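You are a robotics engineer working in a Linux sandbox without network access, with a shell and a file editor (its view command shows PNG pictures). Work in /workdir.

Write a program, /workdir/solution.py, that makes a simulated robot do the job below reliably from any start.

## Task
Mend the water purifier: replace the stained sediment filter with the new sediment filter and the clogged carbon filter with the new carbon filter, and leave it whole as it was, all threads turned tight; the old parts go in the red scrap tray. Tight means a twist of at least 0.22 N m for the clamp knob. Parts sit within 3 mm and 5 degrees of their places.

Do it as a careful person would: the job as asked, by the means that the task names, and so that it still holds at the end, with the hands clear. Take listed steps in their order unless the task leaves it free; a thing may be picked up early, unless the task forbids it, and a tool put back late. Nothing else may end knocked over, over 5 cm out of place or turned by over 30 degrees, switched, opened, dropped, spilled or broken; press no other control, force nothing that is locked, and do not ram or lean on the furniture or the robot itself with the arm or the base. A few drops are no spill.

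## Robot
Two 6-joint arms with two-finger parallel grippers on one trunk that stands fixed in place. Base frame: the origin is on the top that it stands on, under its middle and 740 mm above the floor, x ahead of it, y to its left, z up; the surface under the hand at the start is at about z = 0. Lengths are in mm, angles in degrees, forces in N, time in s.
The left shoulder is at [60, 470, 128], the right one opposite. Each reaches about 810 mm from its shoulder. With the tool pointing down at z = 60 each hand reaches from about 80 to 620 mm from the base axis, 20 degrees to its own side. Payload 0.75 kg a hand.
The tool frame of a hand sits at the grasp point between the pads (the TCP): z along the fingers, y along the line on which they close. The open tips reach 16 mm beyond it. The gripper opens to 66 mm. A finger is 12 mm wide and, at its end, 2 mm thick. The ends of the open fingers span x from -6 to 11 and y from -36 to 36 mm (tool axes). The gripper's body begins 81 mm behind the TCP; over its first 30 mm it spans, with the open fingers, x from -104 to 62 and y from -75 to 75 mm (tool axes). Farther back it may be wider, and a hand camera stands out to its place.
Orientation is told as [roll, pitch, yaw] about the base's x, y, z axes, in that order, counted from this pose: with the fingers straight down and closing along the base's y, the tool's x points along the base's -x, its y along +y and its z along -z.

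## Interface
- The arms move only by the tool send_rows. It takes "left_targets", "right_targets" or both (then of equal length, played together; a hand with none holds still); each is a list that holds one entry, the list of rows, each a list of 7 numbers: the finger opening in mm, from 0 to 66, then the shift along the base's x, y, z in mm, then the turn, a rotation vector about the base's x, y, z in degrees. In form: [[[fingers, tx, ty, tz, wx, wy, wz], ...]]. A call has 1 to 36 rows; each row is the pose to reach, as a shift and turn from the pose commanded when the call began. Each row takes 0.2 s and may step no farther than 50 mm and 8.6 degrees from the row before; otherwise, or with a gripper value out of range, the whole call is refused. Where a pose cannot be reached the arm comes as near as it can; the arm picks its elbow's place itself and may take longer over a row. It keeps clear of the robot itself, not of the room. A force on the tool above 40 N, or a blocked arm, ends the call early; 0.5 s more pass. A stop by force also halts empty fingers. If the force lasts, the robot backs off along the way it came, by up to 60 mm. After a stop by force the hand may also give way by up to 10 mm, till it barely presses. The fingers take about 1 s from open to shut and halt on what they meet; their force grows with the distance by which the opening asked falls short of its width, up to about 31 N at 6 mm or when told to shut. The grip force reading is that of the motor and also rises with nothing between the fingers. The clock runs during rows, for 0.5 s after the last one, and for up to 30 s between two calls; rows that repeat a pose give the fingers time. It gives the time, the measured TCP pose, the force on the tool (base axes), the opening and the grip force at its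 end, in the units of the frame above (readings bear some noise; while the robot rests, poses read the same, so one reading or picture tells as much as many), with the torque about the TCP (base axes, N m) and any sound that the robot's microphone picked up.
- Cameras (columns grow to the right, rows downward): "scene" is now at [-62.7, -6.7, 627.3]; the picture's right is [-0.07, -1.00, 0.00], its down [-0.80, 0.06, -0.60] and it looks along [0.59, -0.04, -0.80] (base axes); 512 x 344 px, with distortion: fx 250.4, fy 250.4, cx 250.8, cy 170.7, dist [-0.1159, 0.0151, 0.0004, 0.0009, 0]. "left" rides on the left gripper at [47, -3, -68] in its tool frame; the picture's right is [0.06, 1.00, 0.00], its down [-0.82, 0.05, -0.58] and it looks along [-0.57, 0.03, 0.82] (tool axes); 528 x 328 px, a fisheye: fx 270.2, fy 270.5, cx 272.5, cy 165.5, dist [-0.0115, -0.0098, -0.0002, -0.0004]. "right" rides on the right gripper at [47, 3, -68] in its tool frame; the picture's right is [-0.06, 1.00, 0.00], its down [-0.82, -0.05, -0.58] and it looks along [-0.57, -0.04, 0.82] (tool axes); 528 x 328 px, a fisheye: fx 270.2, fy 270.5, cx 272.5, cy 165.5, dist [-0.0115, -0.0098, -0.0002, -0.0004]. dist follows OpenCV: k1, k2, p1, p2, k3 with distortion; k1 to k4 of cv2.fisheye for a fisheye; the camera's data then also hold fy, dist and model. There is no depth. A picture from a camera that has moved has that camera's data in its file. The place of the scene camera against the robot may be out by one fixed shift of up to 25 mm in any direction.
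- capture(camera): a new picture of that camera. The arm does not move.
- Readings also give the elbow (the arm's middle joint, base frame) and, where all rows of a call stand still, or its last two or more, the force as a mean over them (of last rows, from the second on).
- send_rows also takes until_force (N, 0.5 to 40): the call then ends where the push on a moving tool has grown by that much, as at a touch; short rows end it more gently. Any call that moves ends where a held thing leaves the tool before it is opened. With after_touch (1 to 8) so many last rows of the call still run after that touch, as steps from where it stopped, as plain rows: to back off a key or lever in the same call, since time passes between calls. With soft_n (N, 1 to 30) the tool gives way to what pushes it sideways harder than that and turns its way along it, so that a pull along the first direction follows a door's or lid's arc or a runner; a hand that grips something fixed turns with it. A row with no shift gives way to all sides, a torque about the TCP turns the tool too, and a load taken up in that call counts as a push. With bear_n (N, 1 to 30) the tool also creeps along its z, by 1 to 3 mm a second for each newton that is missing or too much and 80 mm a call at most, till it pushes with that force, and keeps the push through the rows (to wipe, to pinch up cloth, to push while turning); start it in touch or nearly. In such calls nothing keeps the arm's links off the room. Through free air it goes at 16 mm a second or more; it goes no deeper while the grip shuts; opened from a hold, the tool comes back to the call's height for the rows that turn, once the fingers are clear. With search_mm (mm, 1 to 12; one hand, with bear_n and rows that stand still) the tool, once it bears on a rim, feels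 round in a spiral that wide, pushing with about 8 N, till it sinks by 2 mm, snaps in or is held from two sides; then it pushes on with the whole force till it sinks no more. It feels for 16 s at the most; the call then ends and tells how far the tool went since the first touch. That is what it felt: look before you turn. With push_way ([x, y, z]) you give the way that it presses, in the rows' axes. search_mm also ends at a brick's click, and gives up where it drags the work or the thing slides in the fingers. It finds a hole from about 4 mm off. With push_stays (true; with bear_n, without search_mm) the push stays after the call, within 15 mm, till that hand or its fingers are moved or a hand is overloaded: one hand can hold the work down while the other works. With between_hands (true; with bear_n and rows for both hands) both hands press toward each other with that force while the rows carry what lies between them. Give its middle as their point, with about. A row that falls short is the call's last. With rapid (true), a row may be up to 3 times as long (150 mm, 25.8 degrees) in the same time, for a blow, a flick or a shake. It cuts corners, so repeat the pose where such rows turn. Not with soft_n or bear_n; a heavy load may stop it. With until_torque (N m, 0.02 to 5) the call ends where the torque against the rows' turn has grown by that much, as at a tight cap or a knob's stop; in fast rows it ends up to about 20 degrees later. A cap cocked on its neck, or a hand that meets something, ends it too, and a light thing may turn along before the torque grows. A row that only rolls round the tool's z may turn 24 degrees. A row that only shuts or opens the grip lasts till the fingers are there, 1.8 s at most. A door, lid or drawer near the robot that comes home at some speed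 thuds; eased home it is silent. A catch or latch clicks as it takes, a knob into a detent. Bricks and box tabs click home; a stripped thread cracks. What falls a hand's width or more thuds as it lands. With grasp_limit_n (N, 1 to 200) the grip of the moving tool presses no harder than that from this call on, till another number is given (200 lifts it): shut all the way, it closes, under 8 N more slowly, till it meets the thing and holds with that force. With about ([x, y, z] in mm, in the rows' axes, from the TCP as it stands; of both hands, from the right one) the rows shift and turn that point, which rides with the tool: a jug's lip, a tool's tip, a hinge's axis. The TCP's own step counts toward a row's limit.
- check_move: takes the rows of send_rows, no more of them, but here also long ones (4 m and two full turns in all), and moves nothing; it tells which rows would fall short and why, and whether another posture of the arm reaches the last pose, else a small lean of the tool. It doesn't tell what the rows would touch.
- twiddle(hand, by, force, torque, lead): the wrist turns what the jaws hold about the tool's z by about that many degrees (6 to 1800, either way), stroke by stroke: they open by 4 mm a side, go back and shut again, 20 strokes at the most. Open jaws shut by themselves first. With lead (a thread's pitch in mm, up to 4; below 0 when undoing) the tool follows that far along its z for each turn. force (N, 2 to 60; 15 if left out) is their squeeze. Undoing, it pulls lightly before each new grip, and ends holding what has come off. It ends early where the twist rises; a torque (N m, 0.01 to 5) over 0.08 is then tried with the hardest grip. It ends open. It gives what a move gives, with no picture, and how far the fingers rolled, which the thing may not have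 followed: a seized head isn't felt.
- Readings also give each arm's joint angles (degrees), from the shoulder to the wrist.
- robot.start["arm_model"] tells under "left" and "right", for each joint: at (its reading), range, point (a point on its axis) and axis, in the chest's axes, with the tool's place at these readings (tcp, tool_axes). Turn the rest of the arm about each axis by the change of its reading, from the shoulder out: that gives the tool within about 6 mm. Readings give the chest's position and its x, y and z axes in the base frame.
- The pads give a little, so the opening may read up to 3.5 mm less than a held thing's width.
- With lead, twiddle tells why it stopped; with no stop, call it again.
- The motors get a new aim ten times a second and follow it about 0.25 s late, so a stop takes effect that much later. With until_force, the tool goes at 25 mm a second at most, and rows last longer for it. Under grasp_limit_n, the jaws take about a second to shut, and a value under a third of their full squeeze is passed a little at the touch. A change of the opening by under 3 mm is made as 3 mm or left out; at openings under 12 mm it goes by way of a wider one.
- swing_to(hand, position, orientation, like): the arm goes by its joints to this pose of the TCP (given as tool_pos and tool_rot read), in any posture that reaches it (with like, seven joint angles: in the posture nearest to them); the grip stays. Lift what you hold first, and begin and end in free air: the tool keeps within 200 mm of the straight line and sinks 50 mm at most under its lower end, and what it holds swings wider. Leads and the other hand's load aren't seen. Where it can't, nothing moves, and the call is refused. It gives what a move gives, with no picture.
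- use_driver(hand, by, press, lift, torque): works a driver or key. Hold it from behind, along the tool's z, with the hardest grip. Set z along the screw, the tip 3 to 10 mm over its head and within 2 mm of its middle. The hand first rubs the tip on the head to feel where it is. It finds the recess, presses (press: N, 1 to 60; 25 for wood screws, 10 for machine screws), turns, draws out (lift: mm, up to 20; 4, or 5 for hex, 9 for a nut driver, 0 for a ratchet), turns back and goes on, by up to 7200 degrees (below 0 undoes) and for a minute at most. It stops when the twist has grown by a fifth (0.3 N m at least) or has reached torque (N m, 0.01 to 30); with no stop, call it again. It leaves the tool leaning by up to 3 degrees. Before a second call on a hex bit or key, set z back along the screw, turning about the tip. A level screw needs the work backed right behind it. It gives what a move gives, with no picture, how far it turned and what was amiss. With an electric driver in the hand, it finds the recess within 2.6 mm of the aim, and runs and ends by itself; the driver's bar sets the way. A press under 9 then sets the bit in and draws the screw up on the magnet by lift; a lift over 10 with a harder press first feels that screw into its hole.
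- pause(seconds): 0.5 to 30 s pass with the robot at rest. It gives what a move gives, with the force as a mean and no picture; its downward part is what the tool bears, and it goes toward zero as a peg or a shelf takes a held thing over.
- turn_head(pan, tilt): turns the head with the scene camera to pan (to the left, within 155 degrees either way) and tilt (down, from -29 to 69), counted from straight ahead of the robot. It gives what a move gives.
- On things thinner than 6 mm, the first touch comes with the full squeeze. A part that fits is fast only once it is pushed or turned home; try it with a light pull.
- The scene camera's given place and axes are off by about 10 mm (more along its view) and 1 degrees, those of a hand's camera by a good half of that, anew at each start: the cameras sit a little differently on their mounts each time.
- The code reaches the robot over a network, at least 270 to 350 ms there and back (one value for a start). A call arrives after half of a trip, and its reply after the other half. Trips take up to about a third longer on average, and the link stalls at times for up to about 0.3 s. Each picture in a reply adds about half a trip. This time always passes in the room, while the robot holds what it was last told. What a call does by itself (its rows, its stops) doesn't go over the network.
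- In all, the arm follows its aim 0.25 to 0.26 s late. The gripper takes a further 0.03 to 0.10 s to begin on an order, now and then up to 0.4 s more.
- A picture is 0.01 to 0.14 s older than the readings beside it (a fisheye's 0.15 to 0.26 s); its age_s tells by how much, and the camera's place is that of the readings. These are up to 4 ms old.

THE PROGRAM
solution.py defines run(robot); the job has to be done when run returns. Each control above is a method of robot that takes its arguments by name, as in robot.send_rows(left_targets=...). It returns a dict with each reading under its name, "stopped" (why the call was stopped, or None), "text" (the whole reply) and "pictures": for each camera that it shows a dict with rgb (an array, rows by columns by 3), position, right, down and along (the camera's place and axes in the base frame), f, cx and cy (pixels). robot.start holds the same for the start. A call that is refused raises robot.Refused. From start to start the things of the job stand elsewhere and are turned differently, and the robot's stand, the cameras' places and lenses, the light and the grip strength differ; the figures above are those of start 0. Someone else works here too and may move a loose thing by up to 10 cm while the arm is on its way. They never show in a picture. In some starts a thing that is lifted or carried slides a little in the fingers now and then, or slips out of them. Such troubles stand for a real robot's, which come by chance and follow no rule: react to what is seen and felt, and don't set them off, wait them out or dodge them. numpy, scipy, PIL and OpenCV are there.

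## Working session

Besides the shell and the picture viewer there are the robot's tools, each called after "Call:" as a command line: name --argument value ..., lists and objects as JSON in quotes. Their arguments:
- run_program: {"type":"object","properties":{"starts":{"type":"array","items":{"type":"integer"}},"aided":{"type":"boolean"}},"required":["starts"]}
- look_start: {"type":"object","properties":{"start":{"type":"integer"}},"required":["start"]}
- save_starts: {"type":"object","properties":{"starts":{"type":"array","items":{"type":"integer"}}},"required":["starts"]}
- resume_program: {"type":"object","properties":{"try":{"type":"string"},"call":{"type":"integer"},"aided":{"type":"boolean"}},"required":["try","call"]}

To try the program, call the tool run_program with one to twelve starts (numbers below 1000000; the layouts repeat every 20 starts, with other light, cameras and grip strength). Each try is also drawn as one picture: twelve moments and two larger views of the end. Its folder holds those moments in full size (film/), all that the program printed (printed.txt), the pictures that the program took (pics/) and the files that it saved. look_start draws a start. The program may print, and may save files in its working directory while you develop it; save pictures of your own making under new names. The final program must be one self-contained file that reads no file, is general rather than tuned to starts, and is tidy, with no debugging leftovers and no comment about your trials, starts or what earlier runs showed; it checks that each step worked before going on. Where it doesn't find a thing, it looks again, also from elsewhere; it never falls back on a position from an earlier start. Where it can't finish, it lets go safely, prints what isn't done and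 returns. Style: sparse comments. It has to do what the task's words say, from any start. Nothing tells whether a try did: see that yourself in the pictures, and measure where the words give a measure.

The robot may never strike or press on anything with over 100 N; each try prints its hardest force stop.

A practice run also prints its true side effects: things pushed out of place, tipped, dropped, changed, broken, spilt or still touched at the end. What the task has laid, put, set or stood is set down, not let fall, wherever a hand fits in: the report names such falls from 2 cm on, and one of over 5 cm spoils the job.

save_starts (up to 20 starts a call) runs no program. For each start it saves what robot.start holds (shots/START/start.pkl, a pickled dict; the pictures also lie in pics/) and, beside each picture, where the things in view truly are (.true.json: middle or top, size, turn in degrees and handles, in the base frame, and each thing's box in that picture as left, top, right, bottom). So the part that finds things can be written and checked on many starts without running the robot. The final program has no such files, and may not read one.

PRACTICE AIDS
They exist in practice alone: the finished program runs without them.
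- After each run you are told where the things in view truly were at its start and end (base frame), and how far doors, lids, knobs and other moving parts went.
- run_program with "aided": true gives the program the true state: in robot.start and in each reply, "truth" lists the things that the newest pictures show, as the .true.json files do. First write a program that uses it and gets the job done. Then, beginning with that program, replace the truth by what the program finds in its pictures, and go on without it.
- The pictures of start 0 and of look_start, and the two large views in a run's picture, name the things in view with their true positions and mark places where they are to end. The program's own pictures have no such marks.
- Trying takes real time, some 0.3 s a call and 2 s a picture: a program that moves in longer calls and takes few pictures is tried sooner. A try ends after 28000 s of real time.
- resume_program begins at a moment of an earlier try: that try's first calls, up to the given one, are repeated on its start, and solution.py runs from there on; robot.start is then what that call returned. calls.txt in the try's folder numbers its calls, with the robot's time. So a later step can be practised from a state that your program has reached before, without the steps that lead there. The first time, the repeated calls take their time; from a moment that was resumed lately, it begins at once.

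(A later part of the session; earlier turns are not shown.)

```bash
cd /workdir && ls . dev runs && cat mk.sh && wc -l dev/*.py && cat dev/p0_head.py dev/p1_geom.py dev/p2_pic.py
```

```text
.:
dev
kin.py
mk.sh
mont.py
pics
runs
shots
solution.py
start0
v

dev:
a1.py
a2.py
a3.py
a4.py
a5.py
cam.py
dbg.py
e1.py
e10.py
e2.py
e3.py
e4.py
e5.py
e6.py
e7.py
e8.py
e9.py
lib0.py
p0_head.py
p1_geom.py
p2_pic.py
p3_fit.py
p4_parts.py
p5_hand.py
tools.py
trace.py

runs:
002_start1
003_start0
004_start0
005_start6
006_start6
007_start6
008_start0
008_start6
009_start1
010_start0
011_start1
012_start14
#!/bin/bash
# mk.sh script [run with state.pkl]
cd /workdir; cat dev/p[0-5]_*.py dev/dbg.py > solution.py
if [ -n "$2" ]; then python3 -c "import pickle;print('STATE=',pickle.load(open('runs/$2/state.pkl','rb')))" >> solution.py; fi
cat dev/$1.py >> solution.py
   15 dev/a1.py
   15 dev/a2.py
   63 dev/a3.py
   14 dev/a4.py
   14 dev/a5.py
   20 dev/cam.py
   38 dev/dbg.py
   16 dev/e1.py
   26 dev/e10.py
   16 dev/e2.py
   22 dev/e3.py
    8 dev/e4.py
   19 dev/e5.py
   14 dev/e6.py
   22 dev/e7.py
   22 dev/e8.py
   13 dev/e9.py
   59 dev/lib0.py
   13 dev/p0_head.py
  111 dev/p1_geom.py
   95 dev/p2_pic.py
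  198 dev/p3_fit.py
   12 dev/p4_parts.py
  130 dev/p5_hand.py
   52 dev/tools.py
   12 dev/trace.py
 1039 total
"""Replace the sediment and carbon filters of the water purifier.

Poses are 4 x 4 matrices in mm; angles are in degrees. The arms' readings are too coarse for this
job, so every part is measured in the hand's camera by fitting its outline to the picture.
"""
import itertools

import cv2
import numpy as np
from scipy import ndimage
from scipy.optimize import least_squares
from scipy.spatial.transform import Rotation

# ---------------------------------------------------------------- geometry

X, Y, Z = np.eye(3)
DOWN = np.diag([-1.0, 1.0, -1.0])
SHOULDER = {'left': np.array([60.0, 470.0, 128.0]), 'right': np.array([60.0, -470.0, 128.0])}
OTHER = {'left': 'right', 'right': 'left'}
WRIST_TO_TCP = 199.7
ARM_SPAN = 605.9
inv = np.linalg.inv
norm = np.linalg.norm


def rot(vector):
    return cv2.Rodrigues(np.radians(np.asarray(vector, float)))[0]


def rotvec(R):
    return np.degrees(Rotation.from_matrix(R).as_rotvec())


def pose(p=(0, 0, 0), R=None):
    T = np.eye(4)
    T[:3, 3] = p
    if R is not None:
        T[:3, :3] = R
    return T


def upright(x, y, z=0.0, yaw=0.0):
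    return pose((x, y, z), rot(Z * yaw))


def shifted(T, by):
    return pose(by) @ T


def apply(T, points):
    return np.asarray(points, float) @ T[:3, :3].T + T[:3, 3]


def unit(v):
    return v / (norm(v, axis=-1, keepdims=True) + 1e-12)


def wrap(angle, period=360.0):
    return (angle + period / 2) % period - period / 2


def heading(v):
    return np.degrees(np.arctan2(v[1], v[0]))


def yaw_of(T):
    return heading(T[:3, 0])


def lean_of(T):
    return np.degrees(np.arccos(np.clip(T[2, 2], -1, 1)))


def align(a, b):
    """The smallest rotation that takes direction a to direction b."""
    axis = np.cross(a, b)
    return rot(unit(axis) * np.degrees(np.arctan2(norm(axis), np.dot(a, b))))


def bearing(hand, p):
    return heading(np.asarray(p)[:2] - SHOULDER[hand][:2])


def pointing(yaw, tilt=0.0):
    """Fingers down, their tips swung forward by tilt along the heading yaw."""
    return rot(Z * yaw) @ rot(-Y * tilt) @ DOWN


def slack(hand, T):
    """How far the wrist is from the arm's full stretch at this tool pose."""
    return ARM_SPAN - norm(T[:3, 3] - T[:3, 2] * WRIST_TO_TCP - SHOULDER[hand])


def joints(hand, T):
    """The six joint angles of a tool pose, elbow up."""
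    wrist = T[:3, 3] - T[:3, 2] * WRIST_TO_TCP - SHOULDER[hand]
    upper, crank = np.hypot(59.6, 300), np.degrees(np.arctan2(59.6, 300))
    bend = np.arccos(np.clip((wrist @ wrist - upper ** 2 - 300 ** 2) / (600 * upper), -1, 1))
    raised = np.arctan2(norm(wrist[:2]), wrist[2]) - np.arctan2(300 * np.sin(bend), upper + 300 * np.cos(bend))
    forearm = rot(Z * heading(wrist)) @ rot(Y * np.degrees(raised + bend))
    return np.array([heading(wrist), np.degrees(raised) - crank, np.degrees(bend) + crank,
                     *Rotation.from_matrix(forearm.T @ T[:3, :3]).as_euler('ZYZ', degrees=True)])


def tool_at(hand, q):
    upper = rot(Z * q[0]) @ rot(Y * q[1])
    forearm = upper @ rot(Y * q[2])
    R = forearm @ rot(Z * q[3]) @ rot(Y * q[4]) @ rot(Z * q[5])
    return pose(SHOULDER[hand] + upper @ [59.6, 0, 300] + forearm[:, 2] * 300 + R[:, 2] * WRIST_TO_TCP, R)


def spin_of(hand, T):
    """The tool's turn about the vertical, counted from the arm's own plane."""
    flat = align(T[:3, 2], -Z) @ T[:3, :3]
    return wrap(heading(-flat[:, 0]) - bearing(hand, T[:3, 3] - T[:3, 2] * WRIST_TO_TCP))


def between(hand, A, B, share):
    """A pose on the straight way from A to B that keeps the wrist within its range."""
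    p, z = A[:3, 3] + (B[:3, 3] - A[:3, 3]) * share, unit(A[:3, 2] + (B[:3, 2] - A[:3, 2]) * share)
    first, last = (bearing(hand, T[:3, 3] - T[:3, 2] * WRIST_TO_TCP) + spin_of(hand, T) for T in (A, B))
    return pose(p, align(-Z, z) @ pointing(first + (last - first) * share))


# ---------------------------------------------------------------- pictures

class Picture:
    def __init__(self, data):
        self.rgb = data['rgb'].astype(np.float32)
        self.smooth = cv2.GaussianBlur(self.rgb, (0, 0), 0.8)
        self.focal = np.array([data['f'], data['fy']])
        self.centre = np.array([data['cx'], data['cy']])
        self.dist = np.asarray(data['dist'], float)
        self.fisheye = data['model'] == 'fisheye'
        u, _, vt = np.linalg.svd(np.array([data['right'], data['down'], data['along']]).T)
        self.pose = pose(data['position'], u @ vt)
        self.size = self.rgb.shape[1::-1]
        cols, rows = np.meshgrid(np.arange(self.size[0]), np.arange(self.size[1]))
        radius = np.hypot(cols - self.centre[0], rows - self.centre[1])
        self.clear = (cols > 2) & (rows > 2) & (cols < self.size[0] - 3) & (rows < self.size[1] - 3)
        if self.fisheye:
            self.clear &= radius < 268
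        self._edge_maps = None

    def project(self, P):
        """Camera frame to pixels."""
        k = self.dist
        if self.fisheye:
            r = np.hypot(P[..., 0], P[..., 1]) + 1e-9
            angle = np.arctan2(r, P[..., 2])
            t = np.minimum(angle, 1.4) ** 2
            gain = angle * (1 + t * (k[0] + t * (k[1] + t * (k[2] + t * k[3])))) / r
        else:
            depth = np.maximum(P[..., 2], 1.0)
            t = np.minimum((P[..., 0] ** 2 + P[..., 1] ** 2) / depth ** 2, 3.0)
            gain = (1 + t * (k[0] + t * (k[1] + t * k[4]))) / depth
        return P[..., :2] * gain[..., None] * self.focal + self.centre

    def rays(self, pixels):
        """Pixels to unit directions in the camera frame."""
        xy = (np.asarray(pixels, float) - self.centre) / self.focal
        seen = norm(xy, axis=-1) + 1e-9
        k = self.dist if self.fisheye else self.dist[[0, 1, 4, 4]] * [1, 1, 1, 0]
        r = seen
        for _ in range(12):
            t = r * r
            r = seen / (1 + t * (k[0] + t * (k[1] + t * (k[2] + t * k[3]))))
        angle = r if self.fisheye else np.arctan(r)
        return np.concatenate([xy * (np.sin(angle) / seen)[..., None], np.cos(angle)[..., None]], -1)

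    def shows(self, uv):
        cols = np.clip(np.rint(uv[..., 0]).astype(int), 0, self.size[0] - 1)
        rows = np.clip(np.rint(uv[..., 1]).astype(int), 0, self.size[1] - 1)
        return self.clear[rows, cols]

    def colours(self, uv):
        flat = np.asarray(uv, np.float32).reshape(len(uv), -1, 2)
        found = cv2.remap(self.smooth, flat, None, cv2.INTER_LINEAR, borderMode=cv2.BORDER_REPLICATE)
        return found.reshape(*np.shape(uv)[:-1], 3)

    def outline(self, points, tangents):
        """Pixels and picture normals of edge points given in the camera frame."""
        uv = self.project(points)
        along = unit(self.project(points + 0.2 * tangents) - uv)
        return uv, along[:, ::-1] * [1, -1]

    def crossings(self, uv, normals, reach, sign=0):
        """Offsets and strengths (0 to 1) of the picture's edges along each normal."""
        steps = np.arange(-reach - 1, reach + 1.01, 0.5)
        line = uv[:, None] + steps[:, None] * normals[:, None]
        aside = normals[:, None, ::-1] * [1.5, -1.5]
        profile = (self.colours(line) + self.colours(line + aside) + self.colours(line - aside)) / 3
        change = profile[:, 2:] - profile[:, :-2]
        slope = norm(change, axis=-1)
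        slope[np.reshape(sign, (-1, 1)) * change.sum(-1) < 0] = 0
        before, at, after = slope[:, :-2], slope[:, 1:-1], slope[:, 2:]
        peak = (at >= before) & (at > after) & self.shows(line[:, 2:-2])
        offsets = steps[2:-2] + 0.25 * (before - after) / np.minimum(before - 2 * at + after, -1e-6) * peak
        contrast = np.maximum(at - 1.5, 0) / (profile[:, 2:-2].mean(-1) + 30)
        return offsets, peak * contrast / (contrast + 0.08)

    def edge_maps(self):
        """Nearness to an edge, for each of eight directions of its normal."""
        if self._edge_maps is None:
            soft = cv2.GaussianBlur(self.rgb, (0, 0), 1.2)
            dx, dy = (cv2.Sobel(soft, cv2.CV_32F, i, 1 - i, scale=1 / 8) for i in (1, 0))
            light = soft.mean(-1) + 30
            maps = []
            for a in np.arange(8) * np.pi / 8:
                across = norm(dx * np.cos(a) + dy * np.sin(a), axis=-1)
                along = norm(dy * np.cos(a) - dx * np.sin(a), axis=-1)
                contrast = (np.maximum(across - 1.5 * along - 1.0, 0) / light).astype(np.float32)
                strength = contrast / (contrast + 0.06) * self.clear
                strength = cv2.GaussianBlur(cv2.dilate(strength, np.ones((3, 3))), (0, 0), 1.5)
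                maps.append(np.where(self.clear, strength, 0.2))
            self._edge_maps = np.array(maps, np.float32)
        return self._edge_maps
```

```bash
cd /workdir && cat dev/p3_fit.py dev/p4_parts.py
```

```text
# ---------------------------------------------------------------- outline fitting

def line(a, b, spacing):
    a, b = np.asarray(a, float), np.asarray(b, float)
    n = max(2, int(norm(b - a) / spacing))
    return a + (b - a) * ((np.arange(n) + 0.5) / n)[:, None], np.tile(unit(b - a), (n, 1))


class Cylinder:
    def __init__(self, radius, z0, z1, at=(0, 0), edges='top side foot', solid=True):
        self.radius, self.z0, self.z1, self.edges, self.solid = radius, z0, z1, edges, solid
        self.at = np.array([*at, 0.0])

    def rim(self, z, n=24):
        a = np.arange(n) * 2 * np.pi / n
        out = np.stack([np.cos(a), np.sin(a), 0 * a], 1)
        return self.at + self.radius * out + Z * z, np.cross(Z, out)

    def corners(self):
        return np.vstack([self.rim(self.z0)[0], self.rim(self.z1)[0]])

    def outline(self, eye):
        n = int(max(12, 2.2 * self.radius))
        parts = [self.rim(z, n) for z, name in ((self.z1, 'top'), (self.z0, 'foot')) if name in self.edges]
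        toward = eye - self.at
        distance = norm(toward[:2])
        if 'side' in self.edges and distance > self.radius + 2:
            for side in (1, -1):
                a = np.arctan2(toward[1], toward[0]) + side * np.arccos(self.radius / distance)
                p = self.at + self.radius * np.array([np.cos(a), np.sin(a), 0])
                parts.append(line(p + Z * self.z0, p + Z * self.z1, 4.0))
        return parts

    def crossing(self, points, rays):
        p, d = (points - self.at)[:, :2], rays[:, :2]
        a, b = (d * d).sum(1) + 1e-9, (p * d).sum(1)
        root = np.sqrt(np.maximum(b * b - a * ((p * p).sum(1) - (self.radius - 0.3) ** 2), 0))
        return (-b - root) / a, (-b + root) / a


class Box:
    def __init__(self, half, z0, z1, at=(0, 0), edges='top side foot', solid=True, chamfer=3.0):
        self.half, self.z0, self.z1, self.edges, self.solid = np.ones(2) * half, z0, z1, edges, solid
        self.at, self.chamfer = np.array([*at, 0.0]), chamfer
        self.plan = self.at + np.array([[1, 1, 0], [-1, 1, 0], [-1, -1, 0], [1, -1, 0]]) * [*self.half, 0]

    def corners(self):
        return np.array([a + (b - a) * s + Z * z for a, b in zip(self.plan, np.roll(self.plan, 1, 0))
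                         for s in np.arange(0, 1, 0.1) for z in (self.z0, self.z1)])

    def outline(self, eye):
        parts = []
        for a, b in zip(self.plan, np.roll(self.plan, -1, 0)):
            cut = unit(b - a) * self.chamfer
            for z, name in ((self.z1, 'top'), (self.z0, 'foot')):
                if name in self.edges:
                    parts.append(line(a + cut + Z * z, b - cut + Z * z, 4.0 if name == 'top' else 7.0))
            if 'side' in self.edges:
                parts.append(line(a + Z * self.z0, a + Z * self.z1, 6.0))
        return parts

    def crossing(self, points, rays):
        p, d = (points - self.at)[:, :2], rays[:, :2] + 1e-9
        a, b = (0.3 - self.half - p) / d, (self.half - 0.3 - p) / d
        return np.minimum(a, b).max(1), np.maximum(a, b).min(1)


def outline(shapes, eye):
    """Points and tangents of the edges that can be seen from eye, in the model's frame."""
    parts = [part for shape in shapes for part in shape.outline(eye)]
    points, tangents = (np.vstack(column) for column in zip(*parts))
    rays = eye - points + 1e-9
    seen = np.ones(len(points), bool)
    for shape in shapes:
        if shape.solid:
            first, last = shape.crossing(points, rays)
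            a, b = ((z - points[:, 2]) / rays[:, 2] for z in (shape.z0 + 0.3, shape.z1 - 0.3))
            seen &= np.maximum(np.maximum(first, np.minimum(a, b)), 0) >= np.minimum(np.minimum(last, np.maximum(a, b)), 1)
    return points[seen], tangents[seen]


def hide(picture, polygon, margin=3):
    mask = np.zeros(picture.clear.shape, np.uint8)
    corners = [np.rint(np.clip(polygon, -2000, 2000)).astype(np.int32)]
    cv2.fillPoly(mask, corners, 1)
    cv2.polylines(mask, corners, True, 1, 2 * margin)
    picture.clear = picture.clear & (mask == 0)
    picture._edge_maps = None


def hide_shapes(picture, shapes, T, margin=3):
    for shape in shapes:
        uv = picture.project(apply(T, shape.corners())).astype(np.float32)
        hide(picture, cv2.convexHull(uv)[:, 0], margin)


def nudged(T, step):
    return T @ pose(step[:3], rot(step[3:]))


def difference(A, B):
    D = inv(A) @ B
    return np.concatenate([D[:3, 3], rotvec(D[:3, :3])])


def refine(picture, edges, T, prior, spread, reaches=(7, 4, 2.5, 2), sign=0):
    """Pull the pose T (camera frame) onto the picture's edges. Gives it, its share of matched edge and their count."""
    weight = 1 / np.asarray(spread, float) ** 2
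    for reach in reaches:
        points, tangents = edges(inv(T)[:3, 3])
        uv, normals = picture.outline(apply(T, points), tangents @ T[:3, :3].T)
        shown = picture.shows(uv)
        if shown.sum() < 8:
            return T, 0.0, 0
        points, uv, normals = points[shown], uv[shown], normals[shown]
        offsets, strengths = picture.crossings(uv, normals, reach, sign)
        index = np.arange(len(uv))
        for width in (reach * 0.7, reach * 0.45, reach * 0.3):
            moved = ((picture.project(apply(T, points)) - uv) * normals).sum(1)
            slopes = np.stack([((picture.project(apply(nudged(T, step), points)) - uv) * normals).sum(1) - moved
                               for step in np.eye(6) * 0.05], 1) / 0.05
            gaps = offsets - moved[:, None]
            votes = strengths / (1 + (gaps / width) ** 2)
            best = votes.argmax(1)
            gap, strength = gaps[index, best], strengths[index, best]
            trust = strength / (1 + (gap / width) ** 2) ** 2 / max(width, 1.0) ** 2
            T = nudged(T, np.linalg.solve(slopes.T @ (slopes * trust[:, None]) + np.diag(weight),
                                          slopes.T @ (trust * gap) - weight * difference(prior, T)))
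    matched = np.minimum(strength / 0.45, 1) * np.exp(-0.5 * (gap / 1.0) ** 2)
    return T, matched.mean(), len(matched)


def slide(picture, edges, T, window, keep):
    """The best shifts of the outline across the picture, as (score, pose)."""
    points, tangents = edges(inv(T)[:3, 3])
    placed = apply(T, points)
    uv, normals = picture.outline(placed, tangents @ T[:3, :3].T)
    near = (placed[:, 2] > 0) & (np.abs(uv - np.divide(picture.size, 2)) < np.divide(picture.size, 2) + window).all(1)
    if near.sum() < 8:
        return []
    uv, normals = uv[near], normals[near]
    way = np.rint(np.arctan2(normals[:, 1], normals[:, 0]) / np.pi * 8).astype(int) % 8
    steps = np.arange(-window, window + 1, 2)
    cols, rows = (np.clip(np.rint(uv[:, i, None] + steps).astype(int), 0, picture.size[i] - 1) for i in (0, 1))
    score = (picture.edge_maps()[way[:, None, None], rows[:, :, None], cols[:, None, :]] - 0.2).sum(0) / np.sqrt(len(uv))
    peaks = np.argwhere(score == ndimage.maximum_filter(score, 5))
    middle = np.median(uv, 0)
    found = []
    for r, c in sorted(peaks, key=lambda rc: -score[tuple(rc)])[:keep]:
        turn = align(picture.rays(middle), picture.rays(middle + steps[[c, r]]))
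        found.append((score[r, c], pose(R=turn) @ T))
    return found


def search(picture, edges, guesses, spread, window=0, keep=5, sign=0):
    """The best fit near any of the guessed poses: (pose, share of matched edge, count of edge points)."""
    starts = [(0, guess, guess) for guess in guesses]
    if window:
        starts = [(score, T, guess) for guess in guesses for score, T in slide(picture, edges, guess, window, 2)]
        starts = sorted(starts, key=lambda start: -start[0])[:keep]
    fits = [refine(picture, edges, T, guess, spread, sign=sign) for _, T, guess in starts]
    return max(fits, key=lambda fit: (fit[1] - 0.25) * np.sqrt(fit[2]), default=(guesses[0], 0.0, 0))


TIP_NEAR, TIP_FAR = np.array([8.69, 0.1, 16.08]), np.array([-1.49, -0.04, 15.91])
FINGER_INSIDE, FINGER_OUTSIDE = np.array([-0.364, 0.101, -1]), np.array([0.18, 0.509, -1])


def finger_outline(opening):
    parts = [line(TIP_NEAR + 20 * FINGER_OUTSIDE, TIP_NEAR + 1.5 * FINGER_OUTSIDE, 1.5),
             line(TIP_NEAR - X, TIP_FAR + X, 1.0),
             line(TIP_FAR + 1.5 * FINGER_INSIDE, TIP_FAR + 45 * FINGER_INSIDE, 2.5)]
    points, tangents = (np.vstack(column) for column in zip(*parts))
    points = points + Y * opening / 2
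    return np.vstack([points, points * [1, -1, 1]]), np.vstack([tangents, tangents * [-1, 1, -1]])


def hide_fingers(picture, tool, opening):
    knuckle = TIP_NEAR + 19 * FINGER_OUTSIDE
    path = [knuckle + Y * 250, knuckle + Y * 60, knuckle, TIP_NEAR, TIP_FAR, TIP_FAR + 80 * FINGER_INSIDE]
    points = np.vstack([np.linspace(a, b, 8) for a, b in zip(path, path[1:])]) + Y * opening / 2
    for side in (1, -1):
        uv = picture.project(apply(tool, points * [1, side, 1]))
        border = picture.centre[0] + side * 400
        hide(picture, np.vstack([uv, [uv[-1, 0], 400], [border, 400], [border, uv[0, 1]]]))


def find_fingers(picture, nominal, opening):
    """The tool's true pose in its camera's frame, from the fingers' outline."""
    edges = lambda eye: finger_outline(opening)
    nominal = nominal @ pose(X * 2.7)
    guesses = [shifted(nominal, Z * depth) for depth in (-14, -7, 0, 7, 14)]
    starts = sorted((s for guess in guesses for s in slide(picture, edges, guess, 36, 2)), key=lambda s: -s[0])
    fits = [refine(picture, edges, pose(T[:3, 3], nominal[:3, :3]), nominal, [5, 5, 7, 0.3, 0.3, 0.4], sign=-1)
            for _, T in starts[:4]]
    return max(fits, key=lambda fit: fit[1])[:2]


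# ---------------------------------------------------------------- the parts

COVER = [Box(75, 0, 56.5), Cylinder(17, 63, 76.25, edges='top side')]
HEAD = [Box(70, 7, 14, edges='top'), Cylinder(20, 14, 33, edges='top side')]
KNOB = [Cylinder(18, 0, 21, edges='top side')]
HEAD_KNOB = [Box(70, 7, 14, edges='top'), Cylinder(20, 14, 33, edges=''), Cylinder(18, 33, 54, edges='top')]


def edges_of(shapes):
    return lambda eye: outline(shapes, eye)
```

```bash
cd /workdir && cat dev/p5_hand.py dev/dbg.py dev/e10.py dev/tools.py dev/trace.py mont.py
```

```text
# ---------------------------------------------------------------- the hands

class Trouble(Exception):
    pass


class Hand:
    """One arm. Its pose is the reading, corrected by what its camera has shown of level things."""

    def __init__(self, robot, name, readings):
        self.robot, self.name, self.readings = robot, name, readings
        self.side = 1 if name == 'left' else -1
        self.opening = 66.0
        self.skew = np.eye(3)
        self.rise = 0.0
        self.aim = DOWN if norm(rotvec(DOWN @ self.reading[:3, :3].T)) < 3 else self.reading[:3, :3]
        self.mount = inv(Picture(robot.start['pictures'][name]).pose) @ self.reading

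    def read(self, key):
        return np.asarray(self.readings[f'{self.name}_{key}'], float)

    def call(self, control, **arguments):
        reply = getattr(self.robot, control)(**arguments)
        self.readings.update(reply)
        return reply

    @property
    def reading(self):
        return pose(self.read('tool_pos'), Rotation.from_euler('xyz', self.read('tool_rot'), degrees=True).as_matrix() @ DOWN)

    @property
    def width(self):
        return float(self.read('gripper_width'))

    def about_wrist(self, T, skew, rise):
        wrist = T[:3, 3] - T[:3, 2] * WRIST_TO_TCP
        swing = rot(Z * bearing(self.name, wrist))
        R = swing @ skew @ swing.T @ T[:3, :3]
        return pose(wrist + R[:, 2] * WRIST_TO_TCP + Z * rise, R)

    @property
    def pose(self):
        return self.about_wrist(self.reading, self.skew, self.rise)

    def level(self, seen, height):
        """Correct the pose by a level thing at a known height, seen at this pose in the tool frame."""
        T = self.reading
        swing = rot(Z * bearing(self.name, T[:3, 3] - T[:3, 2] * WRIST_TO_TCP))
        self.skew = swing.T @ align((T @ seen)[:3, 2], Z) @ swing
        self.rise += height - (self.pose @ seen)[2, 3]

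    def send(self, path, **options):
        """Play tool poses as rows. The command keeps the lead that it now has over the reading."""
        now = self.reading
        swing = rot(Z * bearing(self.name, now[:3, 3]))
        lead = swing.T @ self.aim @ now[:3, :3].T @ swing
        rows = []
        for T in path:
            T = self.about_wrist(T, self.skew.T, -self.rise)
            swing = rot(Z * bearing(self.name, T[:3, 3]))
            aim = swing @ lead @ swing.T @ T[:3, :3]
            turn = rotvec(aim @ self.aim.T)
            if rows and norm(turn) > 1 and norm(turn - rows[-1][4:]) > 180:
                turn = turn - 360 * unit(turn)
            rows.append([self.opening, *(T[:3, 3] - now[:3, 3]), *turn])
        reply = self.call('send_rows', **{f'{self.name}_targets': [np.round(rows, 3).tolist()]}, **options)
        now = self.reading
        if 'now the measured' in (reply['stopped'] or ''):
            aim = now[:3, :3]
        elif reply['stopped'] or norm(rotvec(aim @ now[:3, :3].T)) > 4:
            aim = swing @ lead @ swing.T @ now[:3, :3]
        self.aim = aim
        return reply

    def roll(self, target, by, climb=0.0, rate=20.0, **options):
        """Turn about the tool's own axis, starting from the pose target."""
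        n = int(np.ceil(abs(by) / rate))
        shares = [*(np.arange(1, n + 1) / n), 1.0]
        return self.send([shifted(target, Z * climb * s) @ pose(R=rot(Z * by * s)) for s in shares], **options)

    def way(self, target, step):
        start = self.pose
        turn = 4 * norm(difference(start, between(self.name, start, target, 0.25))[3:])
        n = int(np.ceil(1.3 * max(norm(target[:3, 3] - start[:3, 3]) / step, turn / 7.0, 0.1)))
        shares = np.arange(1, n + 1) / n
        return [between(self.name, start, target, s) for s in shares - 0.3 * np.sin(2 * np.pi * shares) / (2 * np.pi)]

    def wiggle(self, target, size=0.9, rows=12):
        """A fading shake of each joint, which frees it from its friction."""
        q = joints(self.name, target)
        rest = tool_at(self.name, q)
        return [target @ inv(rest) @ tool_at(self.name, q + np.array([1, 1, -1, 1, -1, 1]) * a * (-1) ** i)
                for i, a in enumerate(np.linspace(size, 0.1, rows))]

    def go(self, target, step=25.0, wiggle=False, **options):
        while True:
            path = self.way(target, step) + (self.wiggle(target) if wiggle else []) + [target]
            reply = self.send(path[:36], **options)
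            if len(path) <= 36 or reply['stopped']:
                return reply

    def settle(self, target, within=0.6, tries=5, step=25.0):
        for _ in range(tries):
            off = target[:3, 3] - self.pose[:3, 3]
            if norm(off * [1, 1, 0.35]) < within and norm(difference(self.pose, target)[3:]) < within:
                break
            self.go(target, step, wiggle=True)

    def grip(self, opening, **options):
        self.opening = float(opening)
        return self.send([self.pose] * 3, **options)

    def picture(self):
        picture = Picture(self.robot.capture(camera=self.name)['pictures'][self.name])
        hide_fingers(picture, self.mount, self.width)
        return picture

    def calibrate(self):
        picture = Picture(self.robot.capture(camera=self.name)['pictures'][self.name])
        mount, share = find_fingers(picture, inv(picture.pose) @ self.reading, self.width)
        self.mount = mount
        return share

    def fit(self, picture, shapes, guesses, spread, window=0):
        """The fit of a model near guessed base poses, as its pose in the tool frame, and its matched share."""
        to_camera = self.mount @ inv(self.pose)
        T, share, count = search(picture, edges_of(shapes), [to_camera @ guess for guess in guesses], spread, window)
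        return inv(self.mount) @ T, share if count >= 25 else 0.0


import pickle
np.set_printoptions(precision=1,suppress=True,linewidth=200)
class Spy:
    def __init__(s,r): s.r=r; s.start=r.start; s.Refused=r.Refused; s.log=[]; s.truth={t['name']:t for t in r.start.get('truth',[])}; s.last=dict(r.start)
    def __getattr__(s,n):
        f=getattr(s.r,n)
        def g(**k):
            o=f(**k); s.last.update(o)
            if n=='capture': s.truth={t['name']:t for t in o.get('truth',[])}
            s.log.append((n,k,o))
            if o.get('stopped'): print('   STOP',len(s.log),o['stopped'][:70])
            return o
        return g
    def save(s): pickle.dump(s.log,open('log.pkl','wb'))
    def tr(s,*names):
        print('    TRUE',*[f"{n[:14]} {t.get('centre')} y{t.get('yaw')} t{t.get('tilt')};" for n,t in s.truth.items() if any(k in n for k in names)])
def show(h,tag=''):
    T=h.pose
    print(tag,'#%d t%.0f'%(len(h.robot.log),h.readings['time_s']),h.name,T[:3,3],'z',T[:3,2]*57.3,'q6',h.read('joint angles')[6],'lead',rotvec(h.aim@h.reading[:3,:3].T),'F',h.read('contact_force'),'Tz %.2f'%h.read('torque')[2],'w',h.width,h.read('grasp_force'))
def see(h,shapes,guess,window=40,level=True):
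    p=h.picture(); S,q=h.fit(p,shapes,[guess],[15,15,15,5,5,5],window)
    if level and q>.5: h.level(S,guess[2,3])
    W=h.pose@S
    print('   see q%.2f'%q,W[:3,3],'yaw %.1f lean %.1f'%(yaw_of(W),lean_of(W)),'skew',rotvec(h.skew),'rise %.1f'%h.rise,'in tool',S[:3,3])
    return W
def setup(robot,state=None):
    r=Spy(robot); rd=dict(robot.start)
    if 'pictures' not in robot.start or 'left' not in robot.start['pictures']:
        r.start=dict(robot.start); r.start['pictures']={h:robot.capture(camera=h)['pictures'][h] for h in SHOULDER}
    L,R=Hand(r,'left',rd),Hand(r,'right',rd)
    if state:
        for h in (L,R): h.mount,h.skew,h.rise,h.opening,h.aim=[np.array(x) if isinstance(x,list) else x for x in state[h.name]]
    return r,L,R
def dump(*hs): pickle.dump({h.name:[h.mount.tolist(),h.skew.tolist(),float(h.rise),h.opening,h.aim.tolist()] for h in hs},open('state.pkl','wb'))
def home(h): 
    p=np.array([250,h.side*400,300]); return pose(p,pointing(bearing(h.name,p)))
def at(h,W,z,tilt=0,back=0):
    R=pointing(bearing(h.name,W[:3,3]),tilt); return pose(np.r_[W[:2,3],z]-R[:,2]*back,R)
PLATE=[Box(70,7,14,edges='top')]
def run(robot):
    r,L,R=setup(robot)
    c=r.truth['purifier cover']; W=upright(*c['centre'][:2],125,c['yaw'])
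    for h in (L,R): h.go(home(h)); h.calibrate()
    h=R
    h.go(at(h,W,205,10,45)); W=see(h,COVER,W)
    h.settle(at(h,W,205,10,25),1.5); W=see(h,COVER,W,10)
    h.settle(at(h,W,205,10)@pose(-X*2),step=8); W=see(h,COVER,W,0); show(h)
    h.grip(0); show(h,'grip'); see(h,COVER,W,0,False)
    h.go(shifted(h.pose,Z*62),8)
    h.go(pose([70,-200,265],pointing(88,10))); h.go(pose([70,-200,95],pointing(88,10)))
    h.go(pose([70,-200,70],pointing(88,10)),4,until_force=6)
    h.grip(66); h.go(shifted(h.pose,Z*60)); h.go(home(h))
    h=L; W=shifted(W,-Z*6)
    h.go(at(h,W,205)); W=see(h,HEAD_KNOB,W)
    for s in (-80,-160,0,80,160):
        h.settle(at(h,W,195)@pose(R=rot(Z*s)),1.5); V=see(h,HEAD_KNOB,W,10,False)
    W=see(h,HEAD_KNOB,W,10)
    h.opening=48; up=0
    for k in range(8):
        T=at(h,W,174+up)@pose(R=rot(Z*160)); h.settle(T,step=6); show(h,'pre')
        h.grip(0)
        h.roll(h.pose,-320,1.1); show(h,' turn'); up+=1.1
        h.grip(48); h.roll(h.pose,320); h.picture(); r.tr('knob','head','water')
    dump(L,R); r.save()
import glob,pickle,json,sys,time,os
for f in sorted(glob.glob('/workdir/dev/p[0-4]_*.py')): exec(open(f).read())
np.set_printoptions(precision=2,suppress=True,linewidth=200)
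def toolpose(o,h): return pose(o[h+'_tool_pos'],Rotation.from_euler('xyz',o[h+'_tool_rot'],degrees=True).as_matrix()@DOWN)
def canvas(p,sc=2,gamma=.7,mask=True):
    im=(255*(p.rgb[:,:,::-1]/255)**gamma).astype('u1')
    if mask: im[~p.clear]=im[~p.clear]*.7+np.array([40,0,0])
    return cv2.resize(im,None,fx=sc,fy=sc,interpolation=cv2.INTER_CUBIC)
def draw(im,p,shapes,T,col=(0,255,0)):
    sc=im.shape[1]/p.size[0]
    P=(shapes(inv(T)[:3,3]) if callable(shapes) else outline(shapes,inv(T)[:3,3]))[0]
    for u in p.project(apply(T,P)):
        if abs(u).max()<3000: cv2.circle(im,tuple(np.int32((u+.5)*sc)),1,col,-1)
    return im
def sheet(ims,cols,out='/workdir/v/m.png'):
    ims=list(ims)
    H=max(i.shape[0] for i in ims);W=max(i.shape[1] for i in ims)
    ims=[cv2.copyMakeBorder(i,0,H-i.shape[0],0,W-i.shape[1],0) for i in ims]
    while len(ims)%cols: ims.append(np.zeros_like(ims[0]))
    cv2.imwrite(out,np.vstack([np.hstack(ims[k:k+cols]) for k in range(0,len(ims),cols)]))
def shots(run):
    last={}
    for nm,k,o in pickle.load(open(f'/workdir/runs/{run}/log.pkl','rb')):
        last.update({a:b for a,b in o.items() if a!='pictures'})
        if nm=='capture': yield k['camera'],o['pictures'][k['camera']],dict(last)
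def mount(start,h):
    s=pickle.load(open(f'/workdir/shots/{start}/start.pkl','rb')); p=Picture(s['pictures'][h]); N=inv(p.pose)@toolpose(s,h)
    return find_fingers(p,N,66.)+(N,)
def tune(build,x0,views,steps=(2,1,.5,.25),spread=(15,15,15,5,5,5),fixed=()):
    """views: [picture,T]; coordinate search on model sizes"""
    x=dict(x0)
    def cost(x,upd=False):
        m=build(**x);s=0
        for v in views:
            T,q,n=refine(v[0],lambda e:outline(m,e),v[1],v[1],spread,reaches=(4,2.5))
            s+=q
            if upd: v[1]=T
        return s/len(views)
    best=cost(x,True)
    for st in steps:
        for rep in range(2):
            ch=False
            for k in x:
                if k in fixed: continue
                for sg in (1,-1):
                    while True:
                        y={**x,k:x[k]+sg*st}; c=cost(y)
                        if c>best+1e-4: x=y;best=max(c,cost(x,True));ch=True
                        else: break
            if not ch: break
        print(st,x,round(best,4))
    return x
exec(open('/workdir/dev/tools.py').read())
np.set_printoptions(precision=1)
L=pickle.load(open(f'runs/{sys.argv[1]}/log.pkl','rb')); prev={}
for i,(n,k,o) in enumerate(L,1):
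    if n!='send_rows': 
        if int(sys.argv[2])<=i<=int(sys.argv[3]): print(i,n)
        continue
    h=[a for a in k if a.endswith('targets')][0][:-8]; rows=np.array(k[h+'_targets'][0]); T=toolpose(o,h)
    if int(sys.argv[2])<=i<=int(sys.argv[3]) and h in prev:
        P=prev[h]; sw=rot(-Z*bearing(h,T[:3,3]))
        print(i,h[0],len(rows),'t%.1f'%o['time_s'],'cmd',sw@rows[-1,1:4],sw@rows[-1,4:],'got',sw@(T[:3,3]-P[:3,3]),sw@rotvec(T[:3,:3]@P[:3,:3].T),'F',sw@o[h+'_contact_force'],'w',o[h+'_gripper_width'],(o['stopped'] or '')[:20])
    prev[h]=T
import sys,cv2,numpy as np
# mont.py out cols scale files...
out,cols,sc=sys.argv[1],int(sys.argv[2]),float(sys.argv[3])
ims=[]
for f in sys.argv[4:]:
    im=cv2.imread(f); im=cv2.resize(im,None,fx=sc,fy=sc,interpolation=cv2.INTER_CUBIC if sc>1 else cv2.INTER_AREA)
    cv2.putText(im,f.split('/')[-1][:-4],(5,15),0,0.5,(0,255,255),1); ims.append(im)
H=max(i.shape[0] for i in ims);W=max(i.shape[1] for i in ims)
ims=[cv2.copyMakeBorder(i,0,H-i.shape[0],0,W-i.shape[1],0) for i in ims]
while len(ims)%cols: ims.append(np.zeros_like(ims[0]))
cv2.imwrite(out,np.vstack([np.hstack(ims[k:k+cols]) for k in range(0,len(ims),cols)]))
```

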